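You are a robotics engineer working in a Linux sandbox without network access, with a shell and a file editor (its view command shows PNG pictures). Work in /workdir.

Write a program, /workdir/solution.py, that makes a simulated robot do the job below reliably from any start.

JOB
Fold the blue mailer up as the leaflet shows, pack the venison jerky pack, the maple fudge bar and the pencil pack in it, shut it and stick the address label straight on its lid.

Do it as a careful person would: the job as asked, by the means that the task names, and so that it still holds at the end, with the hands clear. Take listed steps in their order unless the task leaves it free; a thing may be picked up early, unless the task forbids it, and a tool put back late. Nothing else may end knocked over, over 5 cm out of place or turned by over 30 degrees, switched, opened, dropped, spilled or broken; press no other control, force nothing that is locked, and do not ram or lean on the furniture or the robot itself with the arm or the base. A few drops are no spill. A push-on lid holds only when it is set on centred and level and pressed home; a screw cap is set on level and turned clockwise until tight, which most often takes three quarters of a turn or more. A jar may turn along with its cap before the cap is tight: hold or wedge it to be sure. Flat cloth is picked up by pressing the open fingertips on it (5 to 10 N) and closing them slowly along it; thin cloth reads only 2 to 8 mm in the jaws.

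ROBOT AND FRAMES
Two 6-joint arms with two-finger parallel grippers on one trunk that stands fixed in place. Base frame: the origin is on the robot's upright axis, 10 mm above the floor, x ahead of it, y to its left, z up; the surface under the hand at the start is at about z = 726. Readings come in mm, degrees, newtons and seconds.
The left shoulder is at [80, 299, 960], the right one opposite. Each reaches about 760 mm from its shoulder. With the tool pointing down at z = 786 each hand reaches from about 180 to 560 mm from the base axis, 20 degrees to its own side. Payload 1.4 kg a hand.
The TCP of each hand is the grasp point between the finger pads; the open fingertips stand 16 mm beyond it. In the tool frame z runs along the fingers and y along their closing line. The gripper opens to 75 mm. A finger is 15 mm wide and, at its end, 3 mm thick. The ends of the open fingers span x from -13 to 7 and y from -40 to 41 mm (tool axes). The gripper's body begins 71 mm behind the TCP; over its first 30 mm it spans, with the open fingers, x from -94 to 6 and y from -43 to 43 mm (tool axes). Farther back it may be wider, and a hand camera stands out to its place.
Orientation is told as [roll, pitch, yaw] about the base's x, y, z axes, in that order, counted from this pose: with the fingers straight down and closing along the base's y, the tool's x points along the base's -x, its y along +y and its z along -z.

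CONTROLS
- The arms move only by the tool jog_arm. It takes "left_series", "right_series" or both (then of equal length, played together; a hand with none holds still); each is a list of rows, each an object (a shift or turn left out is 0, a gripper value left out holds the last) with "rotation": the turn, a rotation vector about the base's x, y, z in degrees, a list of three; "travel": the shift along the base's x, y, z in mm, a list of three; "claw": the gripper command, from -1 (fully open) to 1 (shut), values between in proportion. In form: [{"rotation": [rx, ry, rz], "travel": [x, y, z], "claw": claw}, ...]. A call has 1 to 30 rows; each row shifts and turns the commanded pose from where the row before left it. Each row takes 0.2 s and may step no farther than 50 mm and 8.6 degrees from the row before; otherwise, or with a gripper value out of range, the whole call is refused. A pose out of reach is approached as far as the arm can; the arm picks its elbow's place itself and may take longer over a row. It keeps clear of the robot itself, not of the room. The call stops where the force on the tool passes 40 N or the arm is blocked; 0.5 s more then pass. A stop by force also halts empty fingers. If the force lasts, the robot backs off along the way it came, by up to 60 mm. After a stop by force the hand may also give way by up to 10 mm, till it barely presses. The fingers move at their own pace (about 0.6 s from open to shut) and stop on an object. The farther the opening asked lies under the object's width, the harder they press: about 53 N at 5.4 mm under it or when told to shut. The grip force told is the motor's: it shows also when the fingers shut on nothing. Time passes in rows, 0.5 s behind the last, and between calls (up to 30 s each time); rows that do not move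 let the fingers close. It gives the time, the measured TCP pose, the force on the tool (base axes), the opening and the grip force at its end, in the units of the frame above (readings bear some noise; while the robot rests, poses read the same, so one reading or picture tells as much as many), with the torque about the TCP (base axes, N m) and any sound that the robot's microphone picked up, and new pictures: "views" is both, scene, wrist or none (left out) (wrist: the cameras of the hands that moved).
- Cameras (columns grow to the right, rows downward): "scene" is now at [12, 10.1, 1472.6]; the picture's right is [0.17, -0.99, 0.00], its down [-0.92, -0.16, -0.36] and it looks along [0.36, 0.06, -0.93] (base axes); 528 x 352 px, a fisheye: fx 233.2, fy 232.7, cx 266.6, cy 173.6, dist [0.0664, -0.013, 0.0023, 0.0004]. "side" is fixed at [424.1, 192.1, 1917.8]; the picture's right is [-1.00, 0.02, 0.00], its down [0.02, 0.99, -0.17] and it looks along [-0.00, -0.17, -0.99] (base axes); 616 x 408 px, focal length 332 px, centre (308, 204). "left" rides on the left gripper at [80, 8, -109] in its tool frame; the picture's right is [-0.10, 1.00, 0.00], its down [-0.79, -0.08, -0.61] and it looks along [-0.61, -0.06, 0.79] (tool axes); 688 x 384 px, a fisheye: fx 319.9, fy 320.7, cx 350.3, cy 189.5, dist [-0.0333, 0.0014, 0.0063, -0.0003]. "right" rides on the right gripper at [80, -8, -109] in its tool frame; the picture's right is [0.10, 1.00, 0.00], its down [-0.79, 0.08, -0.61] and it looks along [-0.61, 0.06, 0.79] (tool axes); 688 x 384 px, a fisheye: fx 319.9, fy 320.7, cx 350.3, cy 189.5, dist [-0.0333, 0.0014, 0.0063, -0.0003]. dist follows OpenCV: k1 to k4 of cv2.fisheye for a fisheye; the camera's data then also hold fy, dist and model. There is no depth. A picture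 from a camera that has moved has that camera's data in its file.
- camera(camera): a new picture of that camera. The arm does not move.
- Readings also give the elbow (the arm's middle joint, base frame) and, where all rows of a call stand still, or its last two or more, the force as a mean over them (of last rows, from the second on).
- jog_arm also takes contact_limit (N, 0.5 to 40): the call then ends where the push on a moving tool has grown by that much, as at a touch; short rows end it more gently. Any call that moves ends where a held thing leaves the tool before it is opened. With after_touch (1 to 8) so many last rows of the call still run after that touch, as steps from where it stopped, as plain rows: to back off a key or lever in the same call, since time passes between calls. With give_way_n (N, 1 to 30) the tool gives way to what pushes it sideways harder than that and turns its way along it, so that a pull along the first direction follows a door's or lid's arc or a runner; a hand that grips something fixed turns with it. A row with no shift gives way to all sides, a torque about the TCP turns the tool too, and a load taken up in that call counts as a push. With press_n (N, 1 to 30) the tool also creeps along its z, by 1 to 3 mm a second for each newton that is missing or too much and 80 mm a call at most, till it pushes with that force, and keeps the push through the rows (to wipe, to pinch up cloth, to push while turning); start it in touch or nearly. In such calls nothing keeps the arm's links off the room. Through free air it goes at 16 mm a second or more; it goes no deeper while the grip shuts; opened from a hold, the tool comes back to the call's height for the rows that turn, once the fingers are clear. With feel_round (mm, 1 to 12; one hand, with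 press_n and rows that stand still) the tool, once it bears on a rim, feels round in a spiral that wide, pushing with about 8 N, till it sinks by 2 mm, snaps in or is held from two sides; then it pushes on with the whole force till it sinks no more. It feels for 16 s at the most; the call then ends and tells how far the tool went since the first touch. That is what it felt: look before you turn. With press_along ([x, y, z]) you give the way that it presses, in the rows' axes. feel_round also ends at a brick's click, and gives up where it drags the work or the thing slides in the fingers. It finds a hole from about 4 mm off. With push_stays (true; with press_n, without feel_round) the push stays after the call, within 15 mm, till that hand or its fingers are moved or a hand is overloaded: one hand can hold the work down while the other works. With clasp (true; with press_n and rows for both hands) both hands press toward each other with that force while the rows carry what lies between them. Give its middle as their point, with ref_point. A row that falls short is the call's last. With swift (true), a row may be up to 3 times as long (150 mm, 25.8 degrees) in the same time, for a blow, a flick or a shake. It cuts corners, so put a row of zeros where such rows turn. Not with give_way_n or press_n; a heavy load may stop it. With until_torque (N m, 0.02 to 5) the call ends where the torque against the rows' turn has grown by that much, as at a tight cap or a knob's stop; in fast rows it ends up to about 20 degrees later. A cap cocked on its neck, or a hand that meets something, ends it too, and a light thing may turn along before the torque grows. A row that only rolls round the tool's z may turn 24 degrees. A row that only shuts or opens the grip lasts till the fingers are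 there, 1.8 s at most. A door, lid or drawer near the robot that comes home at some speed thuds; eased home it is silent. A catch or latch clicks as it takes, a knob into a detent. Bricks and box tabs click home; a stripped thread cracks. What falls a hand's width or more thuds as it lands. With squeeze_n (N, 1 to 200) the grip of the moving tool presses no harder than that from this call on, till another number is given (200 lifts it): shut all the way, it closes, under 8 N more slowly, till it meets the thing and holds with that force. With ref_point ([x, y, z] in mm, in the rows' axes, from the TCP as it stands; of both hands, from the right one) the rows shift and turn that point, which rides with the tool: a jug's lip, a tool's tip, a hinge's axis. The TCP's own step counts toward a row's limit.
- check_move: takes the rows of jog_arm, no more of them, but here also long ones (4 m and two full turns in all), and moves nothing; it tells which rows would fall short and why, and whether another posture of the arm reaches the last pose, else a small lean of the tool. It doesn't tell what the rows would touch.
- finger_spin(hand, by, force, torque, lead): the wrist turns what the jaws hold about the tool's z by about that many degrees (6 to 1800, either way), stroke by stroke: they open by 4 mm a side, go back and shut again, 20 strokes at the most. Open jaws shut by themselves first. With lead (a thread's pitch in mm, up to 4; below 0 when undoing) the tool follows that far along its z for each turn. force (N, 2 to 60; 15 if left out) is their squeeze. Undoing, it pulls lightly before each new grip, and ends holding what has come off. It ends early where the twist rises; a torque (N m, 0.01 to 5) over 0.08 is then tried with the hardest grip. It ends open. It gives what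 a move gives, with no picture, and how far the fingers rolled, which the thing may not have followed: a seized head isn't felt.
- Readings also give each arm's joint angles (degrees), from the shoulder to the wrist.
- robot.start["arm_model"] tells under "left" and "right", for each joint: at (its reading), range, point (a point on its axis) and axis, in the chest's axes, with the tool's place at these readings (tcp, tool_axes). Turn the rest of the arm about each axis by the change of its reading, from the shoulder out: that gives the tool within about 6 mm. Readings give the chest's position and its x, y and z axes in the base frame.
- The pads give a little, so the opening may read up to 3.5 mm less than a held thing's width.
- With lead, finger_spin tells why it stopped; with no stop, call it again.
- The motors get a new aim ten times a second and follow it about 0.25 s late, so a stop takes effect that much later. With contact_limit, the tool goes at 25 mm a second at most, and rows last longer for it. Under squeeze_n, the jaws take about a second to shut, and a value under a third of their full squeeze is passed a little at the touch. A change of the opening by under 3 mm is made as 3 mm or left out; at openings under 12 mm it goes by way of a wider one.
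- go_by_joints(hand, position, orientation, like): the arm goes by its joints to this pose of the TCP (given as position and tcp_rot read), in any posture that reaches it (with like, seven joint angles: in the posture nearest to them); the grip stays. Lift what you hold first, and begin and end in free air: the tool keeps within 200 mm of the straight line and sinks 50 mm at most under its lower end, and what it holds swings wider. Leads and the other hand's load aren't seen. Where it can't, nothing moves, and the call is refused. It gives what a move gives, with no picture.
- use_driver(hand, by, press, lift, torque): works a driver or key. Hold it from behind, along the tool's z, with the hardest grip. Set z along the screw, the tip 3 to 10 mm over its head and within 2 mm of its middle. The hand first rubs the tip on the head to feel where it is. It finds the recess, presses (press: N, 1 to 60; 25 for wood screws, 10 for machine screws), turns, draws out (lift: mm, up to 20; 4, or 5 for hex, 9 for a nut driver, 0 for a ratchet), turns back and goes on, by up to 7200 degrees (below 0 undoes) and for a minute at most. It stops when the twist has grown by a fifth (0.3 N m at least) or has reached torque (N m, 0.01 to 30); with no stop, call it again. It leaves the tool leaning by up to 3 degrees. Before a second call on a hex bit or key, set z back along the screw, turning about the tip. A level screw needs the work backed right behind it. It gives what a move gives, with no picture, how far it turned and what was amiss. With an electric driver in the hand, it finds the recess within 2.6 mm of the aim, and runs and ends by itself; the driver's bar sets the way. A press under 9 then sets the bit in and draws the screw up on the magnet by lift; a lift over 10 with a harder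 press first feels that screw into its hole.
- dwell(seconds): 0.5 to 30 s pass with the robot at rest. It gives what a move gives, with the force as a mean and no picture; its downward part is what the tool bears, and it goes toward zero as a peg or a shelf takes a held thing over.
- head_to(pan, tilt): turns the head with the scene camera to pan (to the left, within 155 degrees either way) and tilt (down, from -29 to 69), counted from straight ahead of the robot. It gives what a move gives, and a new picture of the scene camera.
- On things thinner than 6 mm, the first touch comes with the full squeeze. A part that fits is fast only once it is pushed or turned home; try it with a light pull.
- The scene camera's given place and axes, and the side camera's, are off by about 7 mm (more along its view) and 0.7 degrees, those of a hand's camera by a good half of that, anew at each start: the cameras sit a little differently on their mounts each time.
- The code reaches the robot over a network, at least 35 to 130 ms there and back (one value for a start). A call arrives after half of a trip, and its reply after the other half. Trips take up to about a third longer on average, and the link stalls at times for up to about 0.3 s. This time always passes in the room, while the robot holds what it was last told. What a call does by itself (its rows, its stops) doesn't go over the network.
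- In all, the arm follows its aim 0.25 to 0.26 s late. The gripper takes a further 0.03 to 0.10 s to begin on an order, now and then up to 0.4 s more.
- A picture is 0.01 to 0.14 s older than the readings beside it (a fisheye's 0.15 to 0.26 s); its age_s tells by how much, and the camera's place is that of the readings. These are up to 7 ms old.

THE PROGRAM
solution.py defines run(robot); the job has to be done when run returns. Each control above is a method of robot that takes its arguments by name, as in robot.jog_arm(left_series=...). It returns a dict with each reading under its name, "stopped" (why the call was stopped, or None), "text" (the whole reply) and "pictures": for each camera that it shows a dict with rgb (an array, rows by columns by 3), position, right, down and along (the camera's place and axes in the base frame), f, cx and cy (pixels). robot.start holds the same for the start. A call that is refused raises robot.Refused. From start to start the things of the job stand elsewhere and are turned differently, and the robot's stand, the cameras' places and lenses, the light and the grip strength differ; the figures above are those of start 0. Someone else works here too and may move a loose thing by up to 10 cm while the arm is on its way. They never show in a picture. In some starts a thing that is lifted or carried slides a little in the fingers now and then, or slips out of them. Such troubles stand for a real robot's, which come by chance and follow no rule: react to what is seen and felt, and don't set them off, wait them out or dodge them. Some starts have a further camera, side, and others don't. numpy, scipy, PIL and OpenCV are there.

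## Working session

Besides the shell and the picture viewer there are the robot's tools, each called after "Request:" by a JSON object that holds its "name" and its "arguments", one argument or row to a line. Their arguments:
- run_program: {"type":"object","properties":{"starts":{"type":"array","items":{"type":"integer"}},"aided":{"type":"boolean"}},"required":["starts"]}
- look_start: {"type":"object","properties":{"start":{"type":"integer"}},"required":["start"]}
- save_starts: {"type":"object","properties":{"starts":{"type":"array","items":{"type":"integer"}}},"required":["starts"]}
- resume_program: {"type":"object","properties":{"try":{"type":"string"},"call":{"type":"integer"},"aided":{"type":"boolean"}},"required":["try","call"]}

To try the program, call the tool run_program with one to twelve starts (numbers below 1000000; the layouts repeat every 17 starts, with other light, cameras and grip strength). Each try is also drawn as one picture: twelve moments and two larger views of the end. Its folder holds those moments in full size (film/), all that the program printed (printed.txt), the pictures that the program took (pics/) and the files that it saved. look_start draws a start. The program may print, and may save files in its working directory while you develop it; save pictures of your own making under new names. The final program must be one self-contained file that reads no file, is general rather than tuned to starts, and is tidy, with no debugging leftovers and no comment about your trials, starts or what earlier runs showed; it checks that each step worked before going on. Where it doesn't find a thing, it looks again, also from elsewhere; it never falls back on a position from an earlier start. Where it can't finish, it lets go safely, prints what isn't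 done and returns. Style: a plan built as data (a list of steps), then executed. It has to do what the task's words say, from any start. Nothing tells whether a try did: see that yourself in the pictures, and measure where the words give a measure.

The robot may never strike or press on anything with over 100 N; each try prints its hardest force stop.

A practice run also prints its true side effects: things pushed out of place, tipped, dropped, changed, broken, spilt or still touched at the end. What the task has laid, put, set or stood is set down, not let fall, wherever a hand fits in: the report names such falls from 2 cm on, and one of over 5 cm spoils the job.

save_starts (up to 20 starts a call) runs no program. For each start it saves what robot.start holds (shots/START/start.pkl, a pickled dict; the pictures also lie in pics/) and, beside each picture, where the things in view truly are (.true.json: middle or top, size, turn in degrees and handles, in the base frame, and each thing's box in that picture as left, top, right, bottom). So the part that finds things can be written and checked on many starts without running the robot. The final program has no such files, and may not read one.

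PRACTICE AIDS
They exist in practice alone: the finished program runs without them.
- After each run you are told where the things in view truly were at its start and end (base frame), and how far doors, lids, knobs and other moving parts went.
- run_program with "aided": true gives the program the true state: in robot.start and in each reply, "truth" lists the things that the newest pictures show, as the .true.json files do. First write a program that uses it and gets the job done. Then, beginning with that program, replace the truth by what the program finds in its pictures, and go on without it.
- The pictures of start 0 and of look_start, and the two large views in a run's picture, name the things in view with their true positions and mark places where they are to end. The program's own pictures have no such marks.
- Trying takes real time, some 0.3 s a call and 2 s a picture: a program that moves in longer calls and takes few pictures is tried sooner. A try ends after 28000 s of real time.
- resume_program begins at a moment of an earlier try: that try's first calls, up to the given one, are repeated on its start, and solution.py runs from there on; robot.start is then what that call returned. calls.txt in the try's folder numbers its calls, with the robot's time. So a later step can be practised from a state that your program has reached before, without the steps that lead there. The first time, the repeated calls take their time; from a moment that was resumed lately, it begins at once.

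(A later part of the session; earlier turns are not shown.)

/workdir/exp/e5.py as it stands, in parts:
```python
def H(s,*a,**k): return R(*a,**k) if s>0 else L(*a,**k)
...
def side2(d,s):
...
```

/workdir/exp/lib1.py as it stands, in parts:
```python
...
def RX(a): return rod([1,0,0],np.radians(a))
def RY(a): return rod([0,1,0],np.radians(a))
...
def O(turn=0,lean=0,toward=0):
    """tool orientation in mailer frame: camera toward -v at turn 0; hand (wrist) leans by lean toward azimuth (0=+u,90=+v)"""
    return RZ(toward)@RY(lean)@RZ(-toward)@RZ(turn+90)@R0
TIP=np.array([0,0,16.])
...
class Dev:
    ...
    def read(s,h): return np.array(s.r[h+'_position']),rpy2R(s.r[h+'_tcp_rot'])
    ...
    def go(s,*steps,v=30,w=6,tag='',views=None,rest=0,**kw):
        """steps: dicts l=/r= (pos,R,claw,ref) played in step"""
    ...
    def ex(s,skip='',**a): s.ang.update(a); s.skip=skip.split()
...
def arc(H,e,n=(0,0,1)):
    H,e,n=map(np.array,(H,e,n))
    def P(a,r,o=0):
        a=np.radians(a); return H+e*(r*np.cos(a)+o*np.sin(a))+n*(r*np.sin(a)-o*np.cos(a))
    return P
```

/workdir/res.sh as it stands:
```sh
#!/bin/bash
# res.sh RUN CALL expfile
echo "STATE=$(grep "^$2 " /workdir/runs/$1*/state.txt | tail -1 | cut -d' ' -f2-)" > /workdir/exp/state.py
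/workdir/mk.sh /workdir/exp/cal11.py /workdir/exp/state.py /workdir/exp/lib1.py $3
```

```bash
cd /workdir && cat exp/lib1.py && cat exp/e5.py
```

```text
import numpy as np, json, pickle
from scipy.spatial.transform import Rotation as Rot
np.set_printoptions(precision=1,suppress=True,linewidth=200)
R0=np.diag([-1.,1,-1])
def rpy2R(rpy): return Rot.from_euler('xyz',rpy,degrees=True).as_matrix()@R0
def R2rpy(R): return Rot.from_matrix(R@R0).as_euler('xyz',degrees=True)
def rod(a,t):
    K=np.array([[0,-a[2],a[1]],[a[2],0,-a[0]],[-a[1],a[0],0]])
    return np.eye(3)+np.sin(t)*K+(1-np.cos(t))*K@K
def RX(a): return rod([1,0,0],np.radians(a))
def RY(a): return rod([0,1,0],np.radians(a))
def RZ(a): return rod([0,0,1],np.radians(a))
def rv(R): return Rot.from_matrix(R).as_rotvec(degrees=True)
def log(*a):
    with open('log.txt','a') as f: print(*a,file=f)
class Arm:
    J=[0,1,3,4,5,6]
    def __init__(s,m,chest):
        s.at=np.array(m['at'])[s.J]; s.rng=np.array(m['range'])[s.J]; s.pt=np.array(m['point'])[s.J]+chest
        s.ax=np.array(m['axis'])[s.J]; s.ax/=np.linalg.norm(s.ax,axis=1)[:,None]
        s.tcp=np.array(m['tcp'])+chest; s.R=Rot.from_matrix(np.array(m['tool_axes']).T).as_matrix(); s.off=np.zeros(6)
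    def fk(s,q,full=False):
        R=np.eye(3); t=np.zeros(3); P=[];A=[]
        for i in range(6):
            P.append(R@s.pt[i]+t);A.append(R@s.ax[i])
            Ri=rod(s.ax[i],np.radians(q[i]-s.at[i]))
            t=t+R@(s.pt[i]-Ri@s.pt[i]); R=R@Ri
        if full: return R@s.tcp+t,R@s.R,np.array(P),np.array(A)
        return R@s.tcp+t,R@s.R
    def ik(s,p,R,q0=None,it=60):
        q=np.array(q0 if q0 is not None else [0,35,95,45,90,0],float)
        for k in range(it):
            pp,RR,P,A=s.fk(q,True)
            e=np.r_[p-pp,200*Rot.from_matrix(R@RR.T).as_rotvec()]
            if np.abs(e).max()<0.03: break
            Jm=np.vstack([np.cross(A,pp-P).T,200*A.T])
            dq=np.degrees(np.linalg.solve(Jm.T@Jm+25*np.eye(6),Jm.T@e))
            q=q+dq*min(1,25/np.abs(dq).max())
        m=np.minimum(q-s.rng[:,0],s.rng[:,1]-q).min()
        if np.abs(e).max()>0.5: m=-99
        return q,m
    def dq(s,q,F=np.zeros(3)):
        p,R,P,Ax=s.fk(q,True)
        cm=[(P[1]+P[2])/2,(P[2]+P[3])/2,(P[3]+P[4])/2,P[5],P[5]+R[:,2]*50]; m=[1.4,1.0,0.47,0.4,0.7]
        t=-np.cross(Ax,p-P)@F/1000
        for j in range(1,6):
            for k in range(j-1,5): t[j]+=np.cross(cm[k]-P[j],[0,0,-9.81e-3*m[k]])@Ax[j]
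        return s.off+t*[0,0.05,0.08,0.5,0,0]+np.tanh(t/0.05)*[0,0,0,0.11,0.05,0]
def O(turn=0,lean=0,toward=0):
    """tool orientation in mailer frame: camera toward -v at turn 0; hand (wrist) leans by lean toward azimuth (0=+u,90=+v)"""
    return RZ(toward)@RY(lean)@RZ(-toward)@RZ(turn+90)@R0
TIP=np.array([0,0,16.])
HS=('left','right')
KJ=np.array([380,380,380,21,20,18.])
class Stop(Exception): pass
def run(robot):
    try: main(Dev(robot))
    except Stop: pass
class Dev:
    def __init__(s,robot):
        s.robot=robot; s.r=robot.start; s.n=0; s.T={}; s.k=0
        s.A={h:Arm(CAL['model'][h],np.array(CAL['chest'])) for h in HS}
        for h in HS: s.A[h].off=np.array(CAL[h][:6])
        s.c=np.array(CAL['c']); s.M=RZ(CAL['yaw'])
        s.F={h:np.zeros(3) for h in HS}; s.clean=True; s.ang={}; s.skip=(); s.trace={h:[] for h in HS}; s.cmd={}; s.goal={}; s.q={}; s.ref={h:TIP for h in HS}
        for h in HS: s.sync(h)
        if s.r['t']==0:
            for h in HS: s.cmd[h]=(s.cmd[h][0],R0)
        s.truth()
        if s.r['t']>0: s.restore(STATE)
    def frame(s,c=None,yaw=None):
        t=s.T['blue mailer']; s.c=np.r_[t['centre'][:2] if c is None else c,s.c[2]]; s.M=RZ(t['yaw'] if yaw is None else yaw)
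    def read(s,h): return np.array(s.r[h+'_position']),rpy2R(s.r[h+'_tcp_rot'])
    def true(s,h):
        A=s.A[h]; q=np.array(s.r[h+'_joint angles'])[A.J]; p,R=s.read(h)
        pa,Ra=A.fk(q); pb,Rb=A.fk(q+A.dq(q,s.F[h])); return p+pb-pa,Rb@Ra.T@R
    def at(s,h):
        p,R=s.true(h); return (p+R@s.ref[h]-s.c)@s.M
    def sync(s,h): s.F[h]=np.zeros(3); s.cmd[h]=s.read(h); s.goal[h]=s.true(h); s.q[h]=np.array(s.r[h+'_joint angles'])[Arm.J]
    def tocmd(s,h,p,R):
        A=s.A[h]; q,m=A.ik(p,R,s.q[h])
        if m<2 and getattr(s,'mn',-1)!=s.n: log('   margin',h,round(m),q); s.mn=s.n
        if m>-3: s.q[h]=q
        q=s.q[h]; pa,Ra,P,Ax=A.fk(q,True); tau=np.cross(Ax,pa+Ra@s.ref[h]-P)@s.F[h]/1000; pb,Rb=A.fk(q-A.dq(q,s.F[h])+np.degrees(tau/KJ)); return p+pb-pa,Rb@Ra.T@R
    def go(s,*steps,v=30,w=6,tag='',views=None,rest=0,**kw):
        """steps: dicts l=/r= (pos,R,claw,ref) played in step"""
        rows={h:[] for h in HS}; used=set()
        for st in steps:
            seg={}; n=st.get('n',1)
            for h in HS:
                if h[0] not in st: continue
                used.add(h); wp=tuple(st[h[0]])+(None,)*5
                if wp[3] is not None: s.ref[h]=np.array(wp[3],float)
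                p0,Ra=s.goal[h]; p0=p0+Ra@s.ref[h]
                p=p0 if wp[0] is None else s.c+s.M@np.array(wp[0],float)
                R=Ra if wp[1] is None else s.M@wp[1]; r=rv(R@Ra.T)
                n=max(n,int(max(np.linalg.norm(p-p0)/st.get('v',v),np.linalg.norm(r)/w)-1e-6)+1)
                F=s.F[h] if wp[4] is None else s.M@np.array(wp[4],float); n=max(n,int(np.linalg.norm(F-s.F[h])/9+.99))
                seg[h]=(p0,Ra,p,r,wp[2],s.F[h],F)
            for h in HS:
                if h not in seg: rows[h]+=[{}]*n; continue
                p0,Ra,p,r,claw,Fa,Fb=seg[h]
                for i in range(1,n+1):
                    R=Rot.from_rotvec(r*i/n,degrees=True).as_matrix()@Ra; s.goal[h]=(p0+(p-p0)*i/n-R@s.ref[h],R)
                    s.F[h]=Fa+(Fb-Fa)*i/n; c=s.tocmd(h,*s.goal[h]); s.trace[h].append(s.goal[h])
                    row={'travel':(c[0]-s.cmd[h][0]).tolist(),'rotation':rv(c[1]@s.cmd[h][1].T).tolist()}; s.cmd[h]=c
                    if claw is not None and i==1: row['claw']=1-2*claw/75
                    rows[h].append(row)
        for h in used: rows[h]+=[{}]*rest
        n=max(len(rows[h]) for h in used)
        for i in range(0,n,30):
            k=dict(kw)
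            if views and i+30>=n: k['views']=views
            hs=HS if 'views' in k and not kw else used
            s.r=s.robot.jog_arm(**{h+'_series':(rows[h]+[{}]*rest)[:n][i:i+30] for h in hs},**k); s.n+=1
            if s.r['stopped'] or 'out of reach' in s.r['text']: break
        s.report(tag,sorted(used))
        if s.r['stopped'] or 'out of reach' in s.r['text']:
            s.clean=False
            if not kw.get('contact_limit'): s.cam('scene','stop'); raise Stop
            for h in used: s.sync(h)
        return s.r
    def report(s,tag,hands):
        for h in hands:
            g=(s.goal[h][0]+s.goal[h][1]@s.ref[h]-s.c)@s.M
            log(s.n,'t%.0f'%s.r['t'],tag,h[0],'at',s.at(h),'err',s.at(h)-g,'F',np.array(s.r[h+'_ft_force'])@s.M,'g',s.r[h+'_grip_width'])
        ex=[l[:150] for l in s.r['text'].split('\n') if not l.startswith(('t:','left_','right_','chest','head pan','stops so')) and 'allow a turn' not in l]
        if ex: log('    !!',ex)
        t=s.truth()
        if t: log('    ',t)
        if s.r.get('pictures'):
            s.k=s.n
            pickle.dump(dict(s.r),open('s%03d_%s.pkl'%(s.k,tag),'wb'))
        with open('state.txt','a') as f: print(s.n,repr(dict(cmd={h:[x.tolist() for x in s.cmd[h]] for h in HS},goal={h:[x.tolist() for x in s.goal[h]] for h in HS},c=s.c.tolist(),M=s.M.tolist(),n=s.n,F={h:s.F[h].tolist() for h in HS},ref={h:list(map(float,s.ref[h])) for h in HS},clean=s.clean,r={k:v for k,v in s.r.items() if k[:5] in ('left_','right')})),file=f)
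    def restore(s,S):
        s.cmd={h:tuple(map(np.array,S['cmd'][h])) for h in HS}; s.goal={h:tuple(map(np.array,S['goal'][h])) for h in HS}; s.c=np.array(S['c']); s.M=np.array(S['M']); s.n=S['n']; s.F={h:np.array(S['F'][h]) for h in HS}; s.ref={h:np.array(S['ref'][h]) for h in HS}
    def truth(s):
        out=[]
        for t in s.r.get('truth') or []:
            old=s.T.get(t['name'],{}); s.T[t['name']]=t
            if 'now' in t and abs(t['now']-old.get('now',0))>0.5: out.append('%s=%.0f'%(''.join(w[0] for w in t['name'].split()[2:]),t['now']))
            if 'tilt' in t and old and any(t[k]!=old[k] for k in ('centre','yaw','tilt')): out.insert(0,'%s%s y%s t%s'%(t['name'][:6],t['centre'],t['yaw'],t['tilt']))
        return ' '.join(out)
    def ex(s,skip='',**a): s.ang.update(a); s.skip=skip.split()
    def dwell(s,t): s.robot.dwell(seconds=t); s.n+=1
    def cam(s,c='side',tag=''):
        r=s.robot.camera(camera=c); s.n+=1
        s.r={**s.r,**r}; s.r['text']=''; s.report(tag,[]); return r
def L(*a,**k): return dict(l=a,**k)
def R(*a,**k): return dict(r=a,**k)
def S(p=None,lean=None,w=None,face=None,**k):
    """both hands mirrored; lean>0 outward; face: offset of ref point outward from TCP"""
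    o=dict(k)
    for h,s in (('l',-1),('r',1)):
        o[h]=(None if p is None else [s*p[0],p[1],p[2]],None if lean is None else O(0,s*lean,0),w,None if face is None else [0,-s*face,16])
    return o

def M(*ds,**k):
    for x in ds: k.update(x)
    return k
Z0=[0,0,0]
def DN(n): return [0,0,-n]
def arc(H,e,n=(0,0,1)):
    H,e,n=map(np.array,(H,e,n))
    def P(a,r,o=0):
        a=np.radians(a); return H+e*(r*np.cos(a)+o*np.sin(a))+n*(r*np.sin(a)-o*np.cos(a))
    return P
def H(s,*a,**k): return R(*a,**k) if s>0 else L(*a,**k)
def hold(d,s,u=35,v=25,F=30):
    d.go(H(s,[s*u,v,120],O(0,s*10,0),0,TIP),H(s,[s*u,v,10]),H(s,[s*u,v,3],v=4),H(s,None,None,None,None,DN(F)),tag='hold')
def away(d,s,v=0):
    p=d.at(HS[s>0])
    d.go(H(s,None,None,None,None,Z0),H(s,[p[0],p[1],130]),H(s,[s*220,v,130],O(),None,TIP),tag='away',views='wrist')
def front1(d):
    U=55
    d.go(M(R([U,-60,150],O(90,1.5,-90),75,[0,-37.5,16]),L([-85,45,80],O(0,25,180),0)),R([U,-61,10]),R([U,-61,3],v=4),R(None,None,None,None,DN(20)),R(),tag='down')
    d.go(R([U,-59,3],None,0,n=3),R(n=4),squeeze_n=10,tag='close',views='wrist')
    d.go(R(None,O(90,33,90)),R(n=20),tag='r33',views='wrist')
    d.go(R(None,None,75,n=3),R(None,O(90,10,90),None,None,Z0),R([U,-65,60]),tag='rel',views='wrist',squeeze_n=200)
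    d.frame()
def front2(d):
    U=55; P=arc([U,-59,1.5],[0,-1,0])
    d.go(R([U,-137,60],RY(25)@O(90,8,-90),75,[0,37.5,16])); hold(d,-1)
    d.go(R([U,-137,40],RY(25)@O(90,8,-90),75,[0,37.5,16]),R([U,-137,5],v=12),R([U,-123,5],v=6),*[R(P(a,65+(a-20)/14,1)-[0,0,13],RY(25)@O(90,8-(a-20)*8/70,-90)) for a in range(20,91,10)],tag='90',views='wrist')
    d.go(*[R(P(a,59,1.5)) for a in range(100,151,10)],R(n=24),tag='150',views='wrist')
    d.go(*[R(P(a,59,1.5)) for a in range(140,79,-20)],R([U,-75,110]),tag='rel',views='wrist')
    d.frame()
def fear(d,s):
    P=arc([s*95,-59,45],[s,0,0],[0,1,0])
    d.go(H(s,P(0,35)+[0,0,65],O(-s*78),40,TIP),H(s,P(0,35),v=20),tag='ear',views='wrist')
    d.go(H(s,P(12,35),None,0,n=5),squeeze_n=12,tag='grip')
    d.go(*[H(s,P(a,35),O(s*(a-90))) for a in range(18,145,6)],tag='144',views='wrist')
    d.dwell(5)
    d.go(*[H(s,P(a,35),O(s*(a-90))) for a in range(138,85,-6)],H(s,None,None,20,n=2),H(s,P(90,35)+[0,0,65]),tag='rel',views='wrist')
    d.frame()

def pinch(d,s,u,V,W=75,A=35,tilt=0):
    h=HS[s>0]; lean=3.0; Q=lambda l:RY(s*l)@RX(tilt)@O()
    d.go(H(s,[s*u,V,120],Q(lean),W,[6*(tilt>0),s*W/2,16]),H(s,[s*u,V,10]),H(s,[s*u,V,2.5],v=4),H(s,None,None,None,None,DN(22)),H(s,n=2),tag='down',squeeze_n=200)
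    for i in range(6):
        Rm=d.read(h)[1]; F=np.array(d.r[h+'_ft_force'])@Rm; T=np.array(d.r[h+'_ft_torque'])@Rm
        share=s*1000*T[0]/F[2]/(W/2); log('   lean %.1f share %.2f'%(lean,share))
        if 0.3<share<0.8: break
        lean+=np.clip(share-0.55,-1,1)*0.9
        d.go(H(s,None,Q(lean)),H(s,n=2),tag='lvl')
    d.go(H(s,[s*(u-2),V,2.5],None,W-18,n=1),H(s,n=3),squeeze_n=9,tag='close',views='wrist')
    d.go(H(s,None,Q(-A)),H(s,n=18),tag='pinch',views='wrist')
    d.go(H(s,None,None,75,n=3),H(s,None,Q(-10),None,None,Z0),H(s,[s*(u+4),V,40]),tag='rel',views='wrist',squeeze_n=200)
    d.frame()
def bear(d,s):
    V=85; P=arc([s*95,V,1.5],[s,0,0])
    pinch(d,s,86,V,70,tilt=8)
    if d.T['blue mailer %s back ear'%HS[s>0]]['now']<8 and 'dry' not in d.r: raise Stop
    d.go(H(s,[s*156,V,40],O(0,s*10,0),60,[0,-s*30,16])); hold(d,-s,50,80,20)
    d.go(H(s,[s*156,V,4],v=12),H(s,[s*143,V,4],v=6),*[H(s,P(a,50+(a-20)/18,1)-[0,0,11]) for a in range(20,91,10)],tag='90',views='wrist')
    d.go(*[H(s,P(a,43,0)) for a in range(100,151,10)],H(s,n=24),tag='150',views='wrist')
    d.go(*[H(s,P(a,43,1.5)) for a in range(140,79,-20)],H(s,[s*110,V,110]),tag='rel',views='wrist')
    away(d,-s); d.frame()
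def crank(d,s,a0,a1,l0,rel):
    P=arc([s*95,59,1.5],[0,1,0]); r=46; b=40
    d.go(H(s,P(a0+b,r)+[0,-10,55],O(0,l0,90),30,TIP),H(s,P(a0+b,r),v=15),H(s,None,None,0,n=3),tag='grip',views='wrist',squeeze_n=200)
    d.go(*[H(s,P(a+b,r),O(0,l0-(a-a0),90)) for a in np.linspace(a0,a1,14)[1:]],H(s,n=15),tag='crank',views='wrist')
    if rel:
        d.go(*[H(s,P(a+b,r),O(0,l0-(a-a0),90)) for a in np.linspace(a1,a1*.55,6)[1:]],H(s,None,None,30,n=2),H(s,P(a1*.55+b,r)+[0,-20,50]),tag='rel',views='wrist')
        d.frame()

def side1(d,s):
    pinch(d,s,178,-8,tilt=26)
    if d.T['blue mailer %s inner wall'%HS[s>0]]['now']+d.T['blue mailer %s wall top'%HS[s>0]]['now']<8 and 'dry' not in d.r: raise Stop
def side2(d,s):
    V=-18
    def X(u,z,*a,**k): return H(s,[s*u,V,z],*a,**k)
    d.go(X(262,50,RY(s*25)@RX(30)@O(),0,TIP),X(262,6,v=12),X(243,6,v=6),X(234,25),X(218,58),X(184,92),v=15,tag='30',views='wrist')
    d.go(X(145,108),X(103,115,RY(s*10)@RX(30)@O()),v=15,tag='60',views='wrist')
    d.go(X(70,112),X(46,102,RX(30)@O()),H(s,n=10),v=15,tag='90',views='wrist')
    P=arc([s*93,V,73],[-s,0,0],[0,0,-1])
    def G(g):
        p=P(g,52,1.5); w=min(103-abs(p[0]),75) if g<90 else 8; return H(s,p+[s*w/2,0,0],None,w)
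    d.go(H(s,P(-10,52,1.5)),tag='-10',views='wrist')
    d.go(G(0),G(10),H(s),G(20),G(30),tag='g30',views='wrist')
    d.go(G(40),G(50),G(60),tag='g60',views='wrist')
    d.go(G(70),G(80),G(90),H(s,n=3),tag='g90',views='wrist')
    d.go(H(s,None,None,30,n=2),X(95,120),tag='rel',views='wrist')
def main(d):
    d.ex('liw lwt low rbe',fw=80,bw=90,lfe=85,rfe=85,lbe=85,rbe=90)
    side2(d,-1)
    d.go(R(None,None,None,None,Z0),R(None,None,40,n=3),R([95,25,90],O(0,-40,90)),R([220,10,120],O(0,-30,90)),tag='leave',views='wrist')
```

```bash
cd /workdir && cat hand.py dry.py show.py reach.py kin.py; cat exp/cal11.py
```

```text
import numpy as np, cv2
from kin import rod
def boxpts(lo,hi,st=10):
    g=[np.linspace(a,b,max(2,int((b-a)/st)+1)) for a,b in zip(lo,hi)]
    P=np.stack(np.meshgrid(*g,indexing='ij'),-1); m=np.ones(P.shape[:3],bool); m[1:-1,1:-1,1:-1]=False
    return P[m]
_c={}
def handpts(h,w=75,st=8):
    w=round(w)
    if (h,w) in _c: return _c[h,w]
    F=[]
    for t in np.arange(0,90,5.):
        x0=-8-t*86/87; th=np.interp(t,[0,16,41,86],[2,3.5,11,25])
        for x in np.linspace(x0,6,max(2,int((6-x0)/5))):
            for y in (0,th): F+=[[x,w/2+y,16-t],[x,-w/2-y,16-t]]
    cy=8 if h=='left' else -8
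    _c[h,w]=np.vstack([F,boxpts([-94,-max(43,w/2+25),-98],[6,max(43,w/2+25),-75],st),boxpts([-80,-36,-240],[-8,36,-101],st),boxpts([65,cy-14,-140],[98,cy+14,-107],st),boxpts([-14,-6,-131],[62,6,-119],st)])
    return _c[h,w]
def mir(P): return P+[(-u,v) for u,v in P[::-1]]
PARTS={'base':(None,None,None,mir([(98,-59),(98,59)])),
 'fw':('base',(0,-59),(-1,0),mir([(96,-131.5),(96,-59)])),'bw':('base',(0,59),(1,0),mir([(96,59),(96,132)])),
 'l':('bw',(0,132),(1,0),mir([(89,132),(89,246.5)])),'tf':('l',(0,246.5),(1,0),mir([(82.3,246.5),(82.3,291),(77.5,305),(63,311.7)]))}
for s,n in ((1,'r'),(-1,'l')):
    for k,par,u,P in (('fe','fw',95,[(95,-60.4),(95,-129.4),(124,-128.3),(150,-114),(150,-60.4)]),('be','bw',95,[(95,60.4),(95,129.4),(124,128.3),(150,114),(150,60.4)]),
        ('lw','l',87,[(87,134),(97,136),(110,141.5),(122,149.5),(138,166),(151,184),(151,218),(87,239)]),('ow','base',98.2,[(98,-60),(171.2,-60),(171.2,60),(98,60)]),
        ('wt',n+'ow',171.2,[(171.2,-58),(178,-56),(178,56),(171.2,58)]),('iw',n+'wt',178,[(178,-56),(248.3,-53.5),(248.3,53.5),(178,56)])):
        PARTS[n+k]=(par,(s*u,0),(0,-s),[(s*a,b) for a,b in P])
def poses(ang):
    T={}
    for k,(par,pt,ax,P) in PARTS.items():
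        if par is None: T[k]=(np.eye(3),np.zeros(3)); continue
        R,t=T[par]; Ri=rod([*ax,0],np.radians(ang.get(k,0))); pt=np.array([*pt,1.5]); T[k]=(R@Ri,t+R@(pt-Ri@pt))
    return T
DT={}
for k,v in PARTS.items():
    m=np.full((700,700),255,np.uint8); cv2.fillPoly(m,[np.int32(np.array(v[3])+[350,250])],0); DT[k]=cv2.distanceTransform(m,cv2.DIST_L2,5)
def clear(X,ang,skip=()):
    out={}
    for k,(R,t) in poses(ang).items():
        if k in skip: continue
        Y=(X-t)@R; d=np.hypot(DT[k][np.clip(Y[:,1]+250,0,699).astype(int),np.clip(Y[:,0]+350,0,699).astype(int)],np.maximum(abs(Y[:,2]-1.5)-1.5,0))
        out[k]=(d.min(),d.argmin())
    out['table']=(X[:,2].min(),X[:,2].argmin())
    return out
import sys,pickle,runpy,os,numpy as np,json,glob
from scipy.spatial.transform import Rotation as Rot
from scipy.spatial import cKDTree
sys.path.insert(0,'/workdir'); import kin,hand
st=int(sys.argv[1]); os.makedirs('/tmp/dry',exist_ok=True); os.chdir('/tmp/dry'); os.system('rm -f /tmp/dry/*')
G={}; exec(open('/workdir/solution.py').read(),G)
class TT(dict):
    def __missing__(s,k): return dict(now=40)
class Fake:
    class Refused(Exception): pass
    def __init__(s):
        s.start=pickle.load(open(f'/workdir/shots/{st}/start.pkl','rb')); s.A=kin.load(st)
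        if 'STATE' in G: s.start.update(G['STATE']['r']); s.start['t']=1
        s.r=dict(s.start); s.r['pictures']={}; s.r['dry']=1; s.bad={}
    def jog_arm(s,**k):
        for i in range(max(len(k.get(h+'_series',[])) for h in ('left','right'))):
          X={}
          for h in ('left','right'):
            p=np.array(s.r[h+'_position']);R=kin.rpy2R(s.r[h+'_tcp_rot']);q=np.array(s.r[h+'_joint angles'])[kin.Arm.J]
            row=k[h+'_series'][i] if h+'_series' in k else {}
            assert np.linalg.norm(row.get('travel',0))<=50 and np.linalg.norm(row.get('rotation',0))<=8.6,row
            if 'claw' in row: s.r[h+'_grip_width']=(1-row['claw'])*37.5
            p=p+row.get('travel',0);R=Rot.from_rotvec(row.get('rotation',[0,0,0]),degrees=True).as_matrix()@R
            q2,m=s.A[h].ik(p,R,q)
            if m>-3:q=q2
            s.r[h+'_position']=p.tolist();s.r[h+'_tcp_rot']=kin.R2rpy(R).tolist();s.r[h+'_joint angles']=np.insert(q,2,0).tolist()
            if 'travel' in row: d.last[h]=d.trace[h].pop(0)
            p,R=d.last[h]
            Hp=hand.handpts(h,s.r[h+'_grip_width']); X[h]=p+Hp@R.T
            if not np.any(row.get('travel',0)) and i: continue
            far=Hp[:,2]<-10; c=hand.clear((X[h][far]-d.c)@d.M,d.ang,d.skip); c['body']=(X[h][far][:,0].min()-170,X[h][far][:,0].argmin())
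            for n,(dd,j) in c.items():
                if dd<s.bad.get((h[0],n),(9,))[0]: s.bad[h[0],n]=(round(dd),Hp[far][j].astype(int).tolist())
          dd=cKDTree(X['left'][::3]).query(X['right'][::3])[0].min()
          if dd<s.bad.get(('arms',''),(45,))[0]: s.bad['arms','']=(round(dd),'')
        s.r['text']='';s.r['t']+=1; return dict(s.r)
    def dwell(s,**k): return dict(s.r)
    camera=head_to=dwell
f=Fake(); d=G['Dev'](f); d.T=TT(); d.frame=lambda *a,**k:None; d.last=dict(d.goal); rep=d.report
def report(tag,h):
    if f.bad: print(d.n,tag,'; '.join('%s %s %s %s'%(*k,*v) for k,v in f.bad.items()))
    f.bad={}
d.report=report; G['log']=lambda *a:print(d.n+1,*a) if 'margin' in str(a[0]) else None
G['main'](d)
import sys,cv2,numpy as np,glob,os,pickle
# show.py run cols scale spec...   spec = index:cam[,cam]  (cam l r s d)
run=sorted(glob.glob(f'/workdir/runs/{sys.argv[1]}*'))[-1]; cols=int(sys.argv[2]); sc=float(sys.argv[3])
N={'l':'left','r':'right','s':'scene','d':'side'}
ims=[]
for sp in sys.argv[4:]:
    k,cs=sp.split(':')
    fs=sorted(glob.glob(f'{run}/s{int(k):03d}_*.pkl')) if k.isdigit() else sorted(glob.glob(f'{run}/s???_{k}.pkl'))
    for f in fs:
      d=pickle.load(open(f,'rb'))
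      for c in cs:
        p=d['pictures'].get(N[c.lower()])
        if p is None: continue
        im=np.ascontiguousarray(p['rgb'][:,:,::-1])
        if c in 'lr': im=cv2.rotate(im,1)
        if c=='s': im=cv2.resize(im[90:282,92:436],(688,384),interpolation=cv2.INTER_CUBIC)
        if c=='d': im=cv2.resize(im[108:300,136:480],(688,384),interpolation=cv2.INTER_CUBIC)
        im=cv2.resize(im,None,fx=sc,fy=sc,interpolation=cv2.INTER_CUBIC if sc>1 else cv2.INTER_AREA)
        b=os.path.basename(f)[1:-4]+' '+c
        cv2.putText(im,b,(4,14),0,0.5,(0,0,0),3);cv2.putText(im,b,(4,14),0,0.5,(0,255,255),1)
        ims.append(im)
H=max(i.shape[0] for i in ims);W=max(i.shape[1] for i in ims)
rows=(len(ims)+cols-1)//cols
M=np.zeros((rows*H,cols*W,3),np.uint8)
for k,im in enumerate(ims):
    M[k//cols*H:k//cols*H+im.shape[0],k%cols*W:k%cols*W+im.shape[1]]=im
cv2.imwrite('/workdir/v/a.png',M)
exec(open('/workdir/exp/cal11.py').read()); exec(open('/workdir/exp/lib1.py').read())
AA={h:Arm(CAL['model'][h],np.array(CAL['chest'])) for h in HS}
def ok(h,c,yaw,p,Rm,mg=4):
    Mx=RZ(yaw); Rw=Mx@Rm; pw=np.r_[c,726]+Mx@np.array(p,float)-Rw@TIP
    s=1 if h=='right' else -1
    q0=[np.degrees(np.arctan2(s*pw[1]+300,pw[0]-60)),45,85,45,90,0]
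    return AA[h].ik(pw,Rw,q0)[1]>mg
def rng(f,xs):
    g=[x for x in xs if f(x)]; return (min(g),max(g)) if g else None
import numpy as np, pickle
from scipy.spatial.transform import Rotation as Rot
R0=np.diag([-1.,1,-1])
def rpy2R(rpy): return Rot.from_euler('xyz',rpy,degrees=True).as_matrix()@R0
def R2rpy(R): return Rot.from_matrix(R@R0).as_euler('xyz',degrees=True)
def rod(a,t):
    K=np.array([[0,-a[2],a[1]],[a[2],0,-a[0]],[-a[1],a[0],0]])
    return np.eye(3)+np.sin(t)*K+(1-np.cos(t))*K@K
class Arm:
    J=[0,1,3,4,5,6]
    def __init__(s,m,chest):
        s.at=np.array(m['at'])[s.J]; s.rng=np.array(m['range'])[s.J]; s.pt=np.array(m['point'])[s.J]+chest
        s.ax=np.array(m['axis'])[s.J]; s.ax/=np.linalg.norm(s.ax,axis=1)[:,None]
        s.tcp=np.array(m['tcp'])+chest; s.R=Rot.from_matrix(np.array(m['tool_axes']).T).as_matrix()
    def fk(s,q,full=False):
        R=np.eye(3); t=np.zeros(3); P=[];A=[]
        for i in range(6):
            P.append(R@s.pt[i]+t);A.append(R@s.ax[i])
            Ri=rod(s.ax[i],np.radians(q[i]-s.at[i]))
            t=t+R@(s.pt[i]-Ri@s.pt[i]); R=R@Ri
        if full: return R@s.tcp+t,R@s.R,np.array(P),np.array(A)
        return R@s.tcp+t,R@s.R
    def ik(s,p,R,q0=None,it=60):
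        q=np.array(q0 if q0 is not None else [0,35,95,45,90,0],float)
        for k in range(it):
            pp,RR,P,A=s.fk(q,True)
            e=np.r_[p-pp,200*Rot.from_matrix(R@RR.T).as_rotvec()]
            if np.abs(e).max()<0.05: break
            Jm=np.vstack([np.cross(A,pp-P).T,200*A.T])
            dq=np.degrees(np.linalg.solve(Jm.T@Jm+25*np.eye(6),Jm.T@e))
            q=q+dq*min(1,25/np.abs(dq).max())
        m=np.minimum(q-s.rng[:,0],s.rng[:,1]-q).min()
        if np.abs(e).max()>0.5: m=-99
        return q,m
def load(i=0):
    d=pickle.load(open(f'/workdir/shots/{i}/start.pkl','rb'))
    return {h:Arm(d['arm_model'][h],np.array(d['chest position'])) for h in ('left','right')}
CAL={'model': {'left': {'at': [-48.77, 23.09, 0.0, 85.19, 71.27, 90.47, -48.44], 'range': [[-148.0, 173.0], [-88.0, 118.0], [0.0, 0.0], [2.0, 175.0], [-88.0, 88.0], [2.0, 178.0], [-118.0, 118.0]], 'point': [[60.0, 300.0, -40.9], [73.2, 315.0, 0.0], [73.2, 315.0, 0.0], [141.4, 392.9, 242.8], [307.2, 582.0, 223.0], [333.6, 612.2, 149.3], [307.5, 582.9, 113.7]], 'axis': [[0.0, 0.0, -1.0], [-0.7521, 0.659, 0.0], [0.0, 0.0, 0.0], [-0.7521, 0.659, 0.0], [-0.7521, 0.659, 0.0], [0.659, 0.7521, 0.0077], [0.0011, -0.0113, 0.9999]], 'slides': [False, False, False, False, False, False, False], 'tcp': [263.3, 584.1, -17.3], 'tool_axes': [[-1.0, -0.0058, 0.001], [-0.0058, 0.9999, 0.0113], [-0.0011, 0.0113, -0.9999]]}, 'right': {'at': [47.23, 23.48, 0.0, 84.68, 71.67, 89.71, 46.94], 'range': [[-148.0, 173.0], [-88.0, 118.0], [0.0, 0.0], [2.0, 175.0], [-88.0, 88.0], [2.0, 178.0], [-118.0, 118.0]], 'point': [[60.0, -300.0, -40.9], [73.6, -285.3, 0.0], [73.6, -285.3, 0.0], [145.0, -208.1, 242.1], [315.8, -23.5, 222.8], [342.7, 5.7, 148.9], [315.9, -23.1, 113.5]], 'axis': [[0.0, 0.0, 1.0], [-0.7341, 0.679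, 0.0], [0.0, 0.0, 0.0], [-0.7341, 0.679, 0.0], [-0.7341, 0.679, 0.0], [-0.679, -0.7341, -0.003], [-0.0018, 0.0057, -1.0]], 'slides': [False, False, False, False, False, False, False], 'tcp': [271.6, -22.6, -17.4], 'tool_axes': [[-1.0, -0.0052, 0.0017], [-0.0052, 1.0, 0.0057], [-0.0018, 0.0057, -1.0]]}}, 'chest': [0.2, 0.0, 959.8], 'left': [0.5449589896339208, -1.0688322967780464, 0.33287937679501406, -0.6702882820079964, 1.1034602738450932, -2.585627626179128, -1.3210236922081455, -2.32816464168602, -9.953479195415206, -0.23562666320464984, -0.032974233075409344, 0.06784034803771229], 'right': [0.16572340838317268, -0.9471035464490402, 0.2889733447943065, -0.5329244299160346, 1.168694494158889, 3.113046140507576, 1.1969818921051527, 2.2489538517115824, 1.3733817019743033, 0.11325409572342066, -0.0321618694067409, -0.0472016601211694], 'c': [351.240689414513, -2.879560495856026, 725.7950866592752], 'yaw': -88.85707978237899}
```

```bash
cd /workdir && cat runs/027_start11/log.txt; echo; cat runs/025_start11/log.txt; echo; cat runs/024_start11/log.txt; ls shots/11 shots/11/pics; ls runs/027_start11; cat runs/027_start11/calls.txt | tail -20
```

```text
65 t224 30 l at [-186.9  -20.    88.2] err [-2.9 -2.  -3.8] F [-1.8 -0.5 -1.9] g 0.0
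     liw=53 lwt=14 low=16
66 t225 60 l at [-101.9  -17.9  114.4] err [ 1.1  0.1 -0.6] F [-1.6 -1.   0.5] g 0.0
     lbe=88 fw=78
67 t229 90 l at [-45.3 -17.8 102.3] err [0.7 0.2 0.3] F [-3.1 -1.6 -0.4] g 0.0
68 t230 -10 l at [-42.4 -18.7  84.8] err [-0.4 -0.7  1.3] F [-1.1 -0.3  2. ] g 0.0
69 t232 g30 l at [-75.6 -17.7  48.7] err [-0.5  0.3  0.4] F [-1.4 -2.   1. ] g 55.5
     lfe=64 low=10 fw=79
70 t233 g60 l at [-83.3 -16.   29.7] err [1.1 2.  1. ] F [ 0.9 -1.   2. ] g 37.8
     lfe=48 fw=76 lwt=-1
71 t234 g90 l at [-94.7 -16.1  21.7] err [0.8 1.9 0.7] F [ 1.6 -0.6  2. ] g 8.1
     lfe=44 fw=74
72 t236 rel l at [-98.4 -17.3 118.5] err [-3.4  0.7 -1.5] F [-2.3 -1.5 -1.5] g 30.0
     lfe=62
73 t240 leave r at [218.7  11.5 119.1] err [-1.3  1.5 -0.9] F [-0.9 -0.5 -1.8] g 40.2
     blue m[364.0, -27.0, 758.0] y-90.0 t32 rfe=67 fw=72 liw=35 lbe=86

59 t206 down l at [-180.6   -9.6    0.9] err [-2.6 -1.6 -1.6] F [ 3.6 -3.9 27.2] g 74.7
     lfe=83
   lean 3.0 share -0.32
60 t207 lvl l at [-179.8   -8.9    1.7] err [-1.8 -0.9 -0.8] F [ 0.8 -2.2 26.5] g 74.7
   lean 2.2 share 0.00
61 t208 lvl l at [-178.1   -8.5    1.7] err [-0.1 -0.5 -0.8] F [-2.2 -2.9 26.8] g 74.7
   lean 1.7 share 0.58
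62 t210 close l at [-176.3   -8.3    1.8] err [-0.3 -0.3 -0.7] F [-3.5 -3.5 26.1] g 71.7
63 t216 pinch l at [-178.   -10.     3.1] err [-2.  -2.   0.6] F [ 4.3 -1.2 19.6] g 66.6
     liw=38
64 t218 rel l at [-182.6   -7.7   38. ] err [-0.6  0.3 -2. ] F [ 0.3  0.4 -2.7] g 75.0
     liw=14 lwt=-2
65 t224 30 l at [-187.3   -7.3   88.5] err [-3.3 -2.3 -3.5] F [-1.6  1.6 -2.3] g 0.0
     liw=48 lwt=14 low=19
66 t225 60 l at [-139.3  -13.8  106.4] err [-36.3  -8.8  -8.6] F [-12.3  -3.6  -0.7] g 0.0
     blue m[363.0, -13.0, 729.0] y-89.0 t1 rbe=91 liw=67 row=1 low=31
67 t229 90 l at [-45.7  -4.1 102.9] err [0.3 0.9 0.9] F [-2.5 -2.6 -0.1] g 0.0
     blue m[369.0, -18.0, 727.0] y-92.0 t0 l=-1 llw=-1 lbe=88
68 t230 -10 l at [-43.3  -4.3  85.2] err [-1.2  0.7  1.7] F [0.1 0.7 2.3] g 0.0
69 t232 g30 l at [-75.4  -5.9  49.1] err [-0.3 -0.9  0.8] F [-0.2 -0.5  1.6] g 55.5
     low=17 lwt=-1
70 t233 g60 l at [-84.5  -5.4  29. ] err [-0.1 -0.4  0.3] F [ 0.8 -0.1  1.6] g 37.8
71 t234 g90 l at [-96.6  -5.3  21.2] err [-1.1 -0.3  0.2] F [0.4 0.3 0.1] g 8.1
     liw=38
72 t236 rel l at [-98.3  -4.3 119. ] err [-3.3  0.7 -1. ] F [ 0.2 -0.5 -2.7] g 30.3
73 t241 leave r at [196.1 -29.4 120.8] err [-3.9  0.6  0.8] F [-0.3 -3.7 -0.2] g 30.3
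     blue m[315.0, -83.0, 785.0] y-81.0 t44 rfe=64 lfe=67 row=4 lbe=86 rwt=2 fw=75 riw=2

56 t196 grip r at [95.6 52.6 47.1] err [0.6 1.6 0.3] F [ 1.3 -3.7  1.1] g 2.1
     blue m[365.0, -10.0, 727.0] y-90.0 t0 rbe=90 lbe=90 rfe=83
57 t200 leave l at [-200.    -0.8  120.3] err [-0.  -0.8  0.3] F [-1.2 -5.1  0.3] g 30.0
58 t202 crank r at [93.  30.1 38. ] err [-2.   1.9  2.4] F [ 0.8 -0.3 14.9] g 2.1
     blue m[365.0, -11.0, 727.0] y-90.0 t0 rbe=89 bw=92
59 t205 down l at [-179.3   -0.9    2.9] err [-1.3 -0.9  0.4] F [ 0.8  2.  25.2] g 75.0
     lbe=86
   lean 3.0 share 0.31
60 t206 close l at [-178.3   -0.6    2.8] err [-2.3 -0.6  0.3] F [-0.7  1.8 25.6] g 72.9
61 t208 pinch l at [-186.4   -9.6   11.1] err [-10.4  -9.6   8.6] F [ 1.1  3.2 -0.3] g 57.3
    !! ['the left wrist leant on something, up to 43 N', 'hardest press of base, trunk or arm so far: 42 N', 'stopped in row 8 (left hand): the arm was blocked; the commanded pose is now the measured one']
     blue m[389.0, -32.0, 728.0] y-101.0 t1 rbe=88 rlw=-1
    !! ['']
shots/11:
pics
start.pkl

shots/11/pics:
000_left.json
000_left.png
000_left.true.json
000_right.json
000_right.png
000_right.true.json
000_scene.json
000_scene.png
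000_scene.true.json
000_side.json
000_side.png
000_side.true.json
calls.txt
film
film.png
log.txt
pics
printed.txt
s065_30.pkl
s066_60.pkl
s067_90.pkl
s068_-10.pkl
s069_g30.pkl
s070_g60.pkl
s071_g90.pkl
s072_rel.pkl
s073_leave.pkl
solution.py
state.txt
54 186.1 s jog_arm
55 192.3 s jog_arm
56 195.9 s jog_arm
57 199.8 s jog_arm
58 201.9 s jog_arm
59 205.8 s jog_arm
60 206.9 s jog_arm
61 208.1 s jog_arm
62 209.5 s jog_arm
63 215.6 s jog_arm
64 218.4 s jog_arm
65 223.6 s jog_arm
66 225.4 s jog_arm
67 229.0 s jog_arm
68 229.8 s jog_arm
69 231.6 s jog_arm
70 232.8 s jog_arm
71 234.5 s jog_arm
72 236.5 s jog_arm
73 239.9 s jog_arm
```

View /workdir/start0/pics/000_scene.png

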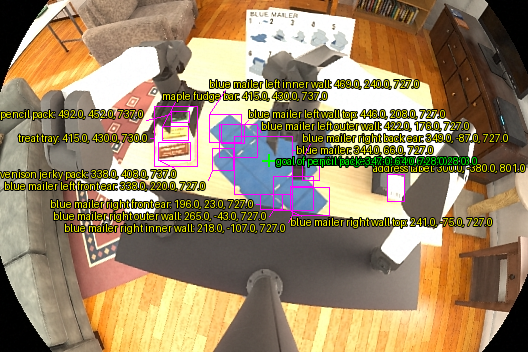

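```bash
cd /workdir && python3 - <<'E'
s=open('exp/e5.py').read()
i=s.index('def side2')
s=s[:i]+'''def side2(d,s):
    V=-18
    def X(u,z,*a,**k): return H(s,[s*u,V,z],*a,**k)
    C=arc([s*98,V,1.5],[s,0,0])
    d.go(X(262,50,RY(s*25)@RX(30)@O(),0,TIP),X(262,6,v=12),X(243,6,v=6),X(225,20),H(s,C(20,112)),H(s,C(30,107)),v=15,tag='30',views='wrist')
    d.go(*[H(s,C(a,105)) for a in (40,50,60,70)],v=15,tag='60',views='wrist')
    d.go(*[H(s,C(a,105),RY(s*(110-a)*25/40)@RX(30)@O()) for a in (80,90,100,110)],H(s,n=10),v=15,tag='90',views='wrist')
    P=arc([s*93,V,73],[-s,0,0],[0,0,-1])
    def G(g):
        p=P(g,50,1.5); w=min(103-abs(p[0]),75) if g<90 else 8; return H(s,p+[s*w/2,0,0],None,w)
    d.go(H(s,P(-30,46,1.5)),H(s,P(-10,50,1.5)),tag='-10',views='wrist')
    d.go(G(0),G(10),H(s),G(20),G(30),tag='g30',views='wrist')
    d.go(G(40),G(50),G(60),tag='g60',views='wrist')
    d.go(G(70),G(80),G(90),H(s,n=3),tag='g90',views='wrist')
    d.go(H(s,None,None,30,n=2),X(95,120),tag='rel',views='wrist')
def main(d):
    d.ex('liw lwt low rbe',fw=80,bw=90,lfe=85,rfe=85,lbe=85,rbe=90)
    side2(d,-1)
'''
open('exp/e5.py','w').write(s)
E
./res.sh 025 64 exp/e5.py && python3 dry.py 11
```

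```text
65 30 r rfe 5 [6, -1, -34]
66 60 r rfe 5 [6, -1, -34]
67 90 r rfe 5 [6, -1, -34]
68 -10 r rfe 5 [6, -1, -34]
69 g30 r rfe 5 [6, -1, -34]; l lfe 4 [6, 27, -14]
70 g60 l lfe 2 [-18, 18, -14]; r rfe 5 [6, -1, -34]
71 g90 l lfe 0 [-18, 4, -14]; r rfe 5 [6, -1, -34]
72 rel r rfe 5 [6, -1, -34]
```

Request:
{"name": "resume_program", "arguments": {
  "try": "025_start11",
  "call": 64,
  "aided": true
}}

```text
start 11: the program ran to its end; ended at 232 s after 6 calls; force stops 1, the hardest at 60 N; side effects: camp box right back ear is still touched; camp box left inner is still touched; picture: runs/028_start11/film.png
truly, at the start (base frame, mm): blue mailer middle [352.0, -4.0, 727.0], turned -89.0 degrees; venison jerky pack middle [437.0, 415.0, 738.0], turned -109.0 degrees; blue mailer inside top [356.0, -4.0, 729.0], turned -89.0 degrees; maple fudge bar middle [512.0, 386.0, 738.0], turned -111.0 degrees; pencil pack middle [586.0, 357.0, 738.0], turned -113.0 degrees; address label middle [381.0, -385.0, 801.0], turned -88.0 degrees; blue mailer front wall middle [256.0, -6.0, 727.0], turned to 0.0 degrees (shut 90.0, open 0.0); blue mailer right front ear middle [260.0, -127.0, 727.0], turned to -0.0 degrees (shut 90.0, open 0.0); blue mailer left front ear middle [255.0, 116.0, 727.0], turned to -0.0 degrees (shut 90.0, open 0.0); blue mailer right outer wall middle [354.0, -139.0, 727.0], turned to -0.0 degrees (shut 90.0, open 0.0); blue mailer left outer wall middle [349.0, 131.0, 727.0], turned to -0.0 degrees (shut 90.0, open 0.0); blue mailer right wall top middle [355.0, -179.0, 727.0], turned to 0.0 degrees (shut 90.0, open 0.0); blue mailer back wall middle [447.0, -2.0, 727.0], turned to -0.0 degrees (shut 90.0, open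 0.0); blue mailer right back ear middle [448.0, -123.0, 727.0], turned to 0.0 degrees (shut 90.0, open 0.0); blue mailer left wall top middle [348.0, 171.0, 727.0], turned to 0.0 degrees (shut 90.0, open 0.0); blue mailer right inner wall middle [356.0, -218.0, 727.0], turned to 0.0 degrees (shut 90.0, open 0.0)
truly, at the end (base frame, mm): blue mailer middle [370.0, -19.0, 727.0], turned -92.0 degrees; venison jerky pack middle [437.0, 415.0, 738.0], turned -109.0 degrees; blue mailer inside top [374.0, -19.0, 729.0], turned -92.0 degrees; maple fudge bar middle [512.0, 386.0, 738.0], turned -111.0 degrees; pencil pack middle [586.0, 357.0, 738.0], turned -113.0 degrees; address label middle [381.0, -385.0, 801.0], turned -88.0 degrees; blue mailer right back ear middle [399.0, -114.0, 762.0], turned to 91.0 degrees (shut 90.0, open 0.0); blue mailer left inner wall middle [373.0, 72.0, 802.0], turned to 100.5 degrees (shut 90.0, open 0.0); blue mailer right front ear middle [327.0, -116.0, 767.0], turned to 82.6 degrees (shut 90.0, open 0.0); blue mailer right outer wall middle [366.0, -154.0, 728.0], turned to 0.0 degrees (shut 90.0, open 0.0); blue mailer left front ear middle [332.0, 80.0, 767.0], turned to 83.4 degrees (shut 90.0, open 0.0); blue mailer left wall top middle [374.0, 107.0, 798.0], turned to 10.1 degrees (shut 90.0, open 0.0); blue mailer left outer wall middle [373.0, 93.0, 761.0], turned to 68.4 degrees (shut 90.0, open 0.0); blue mailer left back ear middle [404.0, 76.0, 761.0], turned to 88.8 degrees (shut 90.0, open 0.0); blue mailer front wall middle [304.0, -17.0, 763.0], turned to 77.9 degrees (shut 90.0, open 0.0); blue mailer right wall top middle [365.0, -194.0, 728.0], turned to 0.0 degrees (shut 90.0, open 0.0)
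truly, parts that move: blue mailer front wall turns from 90 (shut) to 0 (open) degrees: 0 at the start, 0 to 78.4 on the way, 77.9 at the end; blue mailer right front ear turns from 90 (shut) to 0 (open) degrees: -0 at the start, -0 to 82.6 on the way, 82.6 at the end; blue mailer left front ear turns from 90 (shut) to 0 (open) degrees: -0 at the start, -0 to 84.6 on the way, 83.4 at the end; blue mailer right outer wall turns from 90 (shut) to 0 (open) degrees: -0 at the start, -0 to -0 on the way, 0 at the end; blue mailer left outer wall turns from 90 (shut) to 0 (open) degrees: -0 at the start, -0 to 72.6 on the way, 68.4 at the end; blue mailer right wall top turns from 90 (shut) to 0 (open) degrees: 0 at the start, 0 to 0 on the way, 0 at the end; blue mailer back wall turns from 90 (shut) to 0 (open) degrees: -0 at the start, -0 to 92.3 on the way, 92.3 at the end; blue mailer right back ear turns from 90 (shut) to 0 (open) degrees: 0 at the start, 0 to 91.6 on the way, 91 at the end
```

```bash
cd /workdir && cat runs/028*/log.txt
```

```text
65 t223 30 l at [-217.   -14.8   46.5] err [-26.4   3.2  -8.5] F [-8.8 -2.3  5.7] g 0.0
     blue m[368.0, -21.0, 727.0] y-91.0 t0 rbe=91 liw=45 lwt=5 fw=78
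66 t225 60 l at [-138.1  -15.9   98. ] err [-4.2  2.1 -2.1] F [-2.7  0.7 -2.1] g 0.0
     rbe=92 liw=68 lwt=13 low=32
67 t229 90 l at [-68.7 -17.1 101.4] err [-6.6  0.9  1.2] F [-4.3 -1.4  2.1] g 0.0
     liw=80 low=66 llw=-2
68 t230 -10 l at [-53.7 -17.9  84.3] err [-9.7  0.1  1.2] F [-4.1 -1.   3.1] g 0.0
     liw=94 lfe=85 low=73 lbe=89 fw=78
69 t232 g30 l at [-57.3 -11.9  81.3] err [18.7  6.1 32. ] F [ 0.8 -6.6 16.4] g 58.5
    !! ['stopped in row 6 (left hand): the force on the tool passed its limit at 60 N (the readings are from after the stop); the commanded pose is now the mea']
     blue m[370.0, -19.0, 727.0] y-92.0 t0 rbe=91 liw=100 lfe=83 lwt=10 low=68
    !! ['']
```

```bash
cd /workdir && python3 show.py 028 5 0.6 65:l 66:l 67:l 68:l 69:l 65:r 66:r 67:r 68:r 69:r; ls runs/028*/film; python3 -c "
import cv2,glob
for f in sorted(glob.glob('runs/028*/film/*'))[:20]: print(f,cv2.imread(f).shape)"
```

```text
00_216s.png
01_216s.png
02_229s.png
03_229s.png
04_229s.png
05_229s.png
06_232s.png
07_232s.png
08_232s.png
09_232s.png
10_232s.png
11_232s.png
runs/028_start11/film/00_216s.png (400, 640, 3)
runs/028_start11/film/01_216s.png (400, 640, 3)
runs/028_start11/film/02_229s.png (400, 640, 3)
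runs/028_start11/film/03_229s.png (400, 640, 3)
runs/028_start11/film/04_229s.png (400, 640, 3)
runs/028_start11/film/05_229s.png (400, 640, 3)
runs/028_start11/film/06_232s.png (400, 640, 3)
runs/028_start11/film/07_232s.png (400, 640, 3)
runs/028_start11/film/08_232s.png (400, 640, 3)
runs/028_start11/film/09_232s.png (400, 640, 3)
runs/028_start11/film/10_232s.png (400, 640, 3)
runs/028_start11/film/11_232s.png (400, 640, 3)
```

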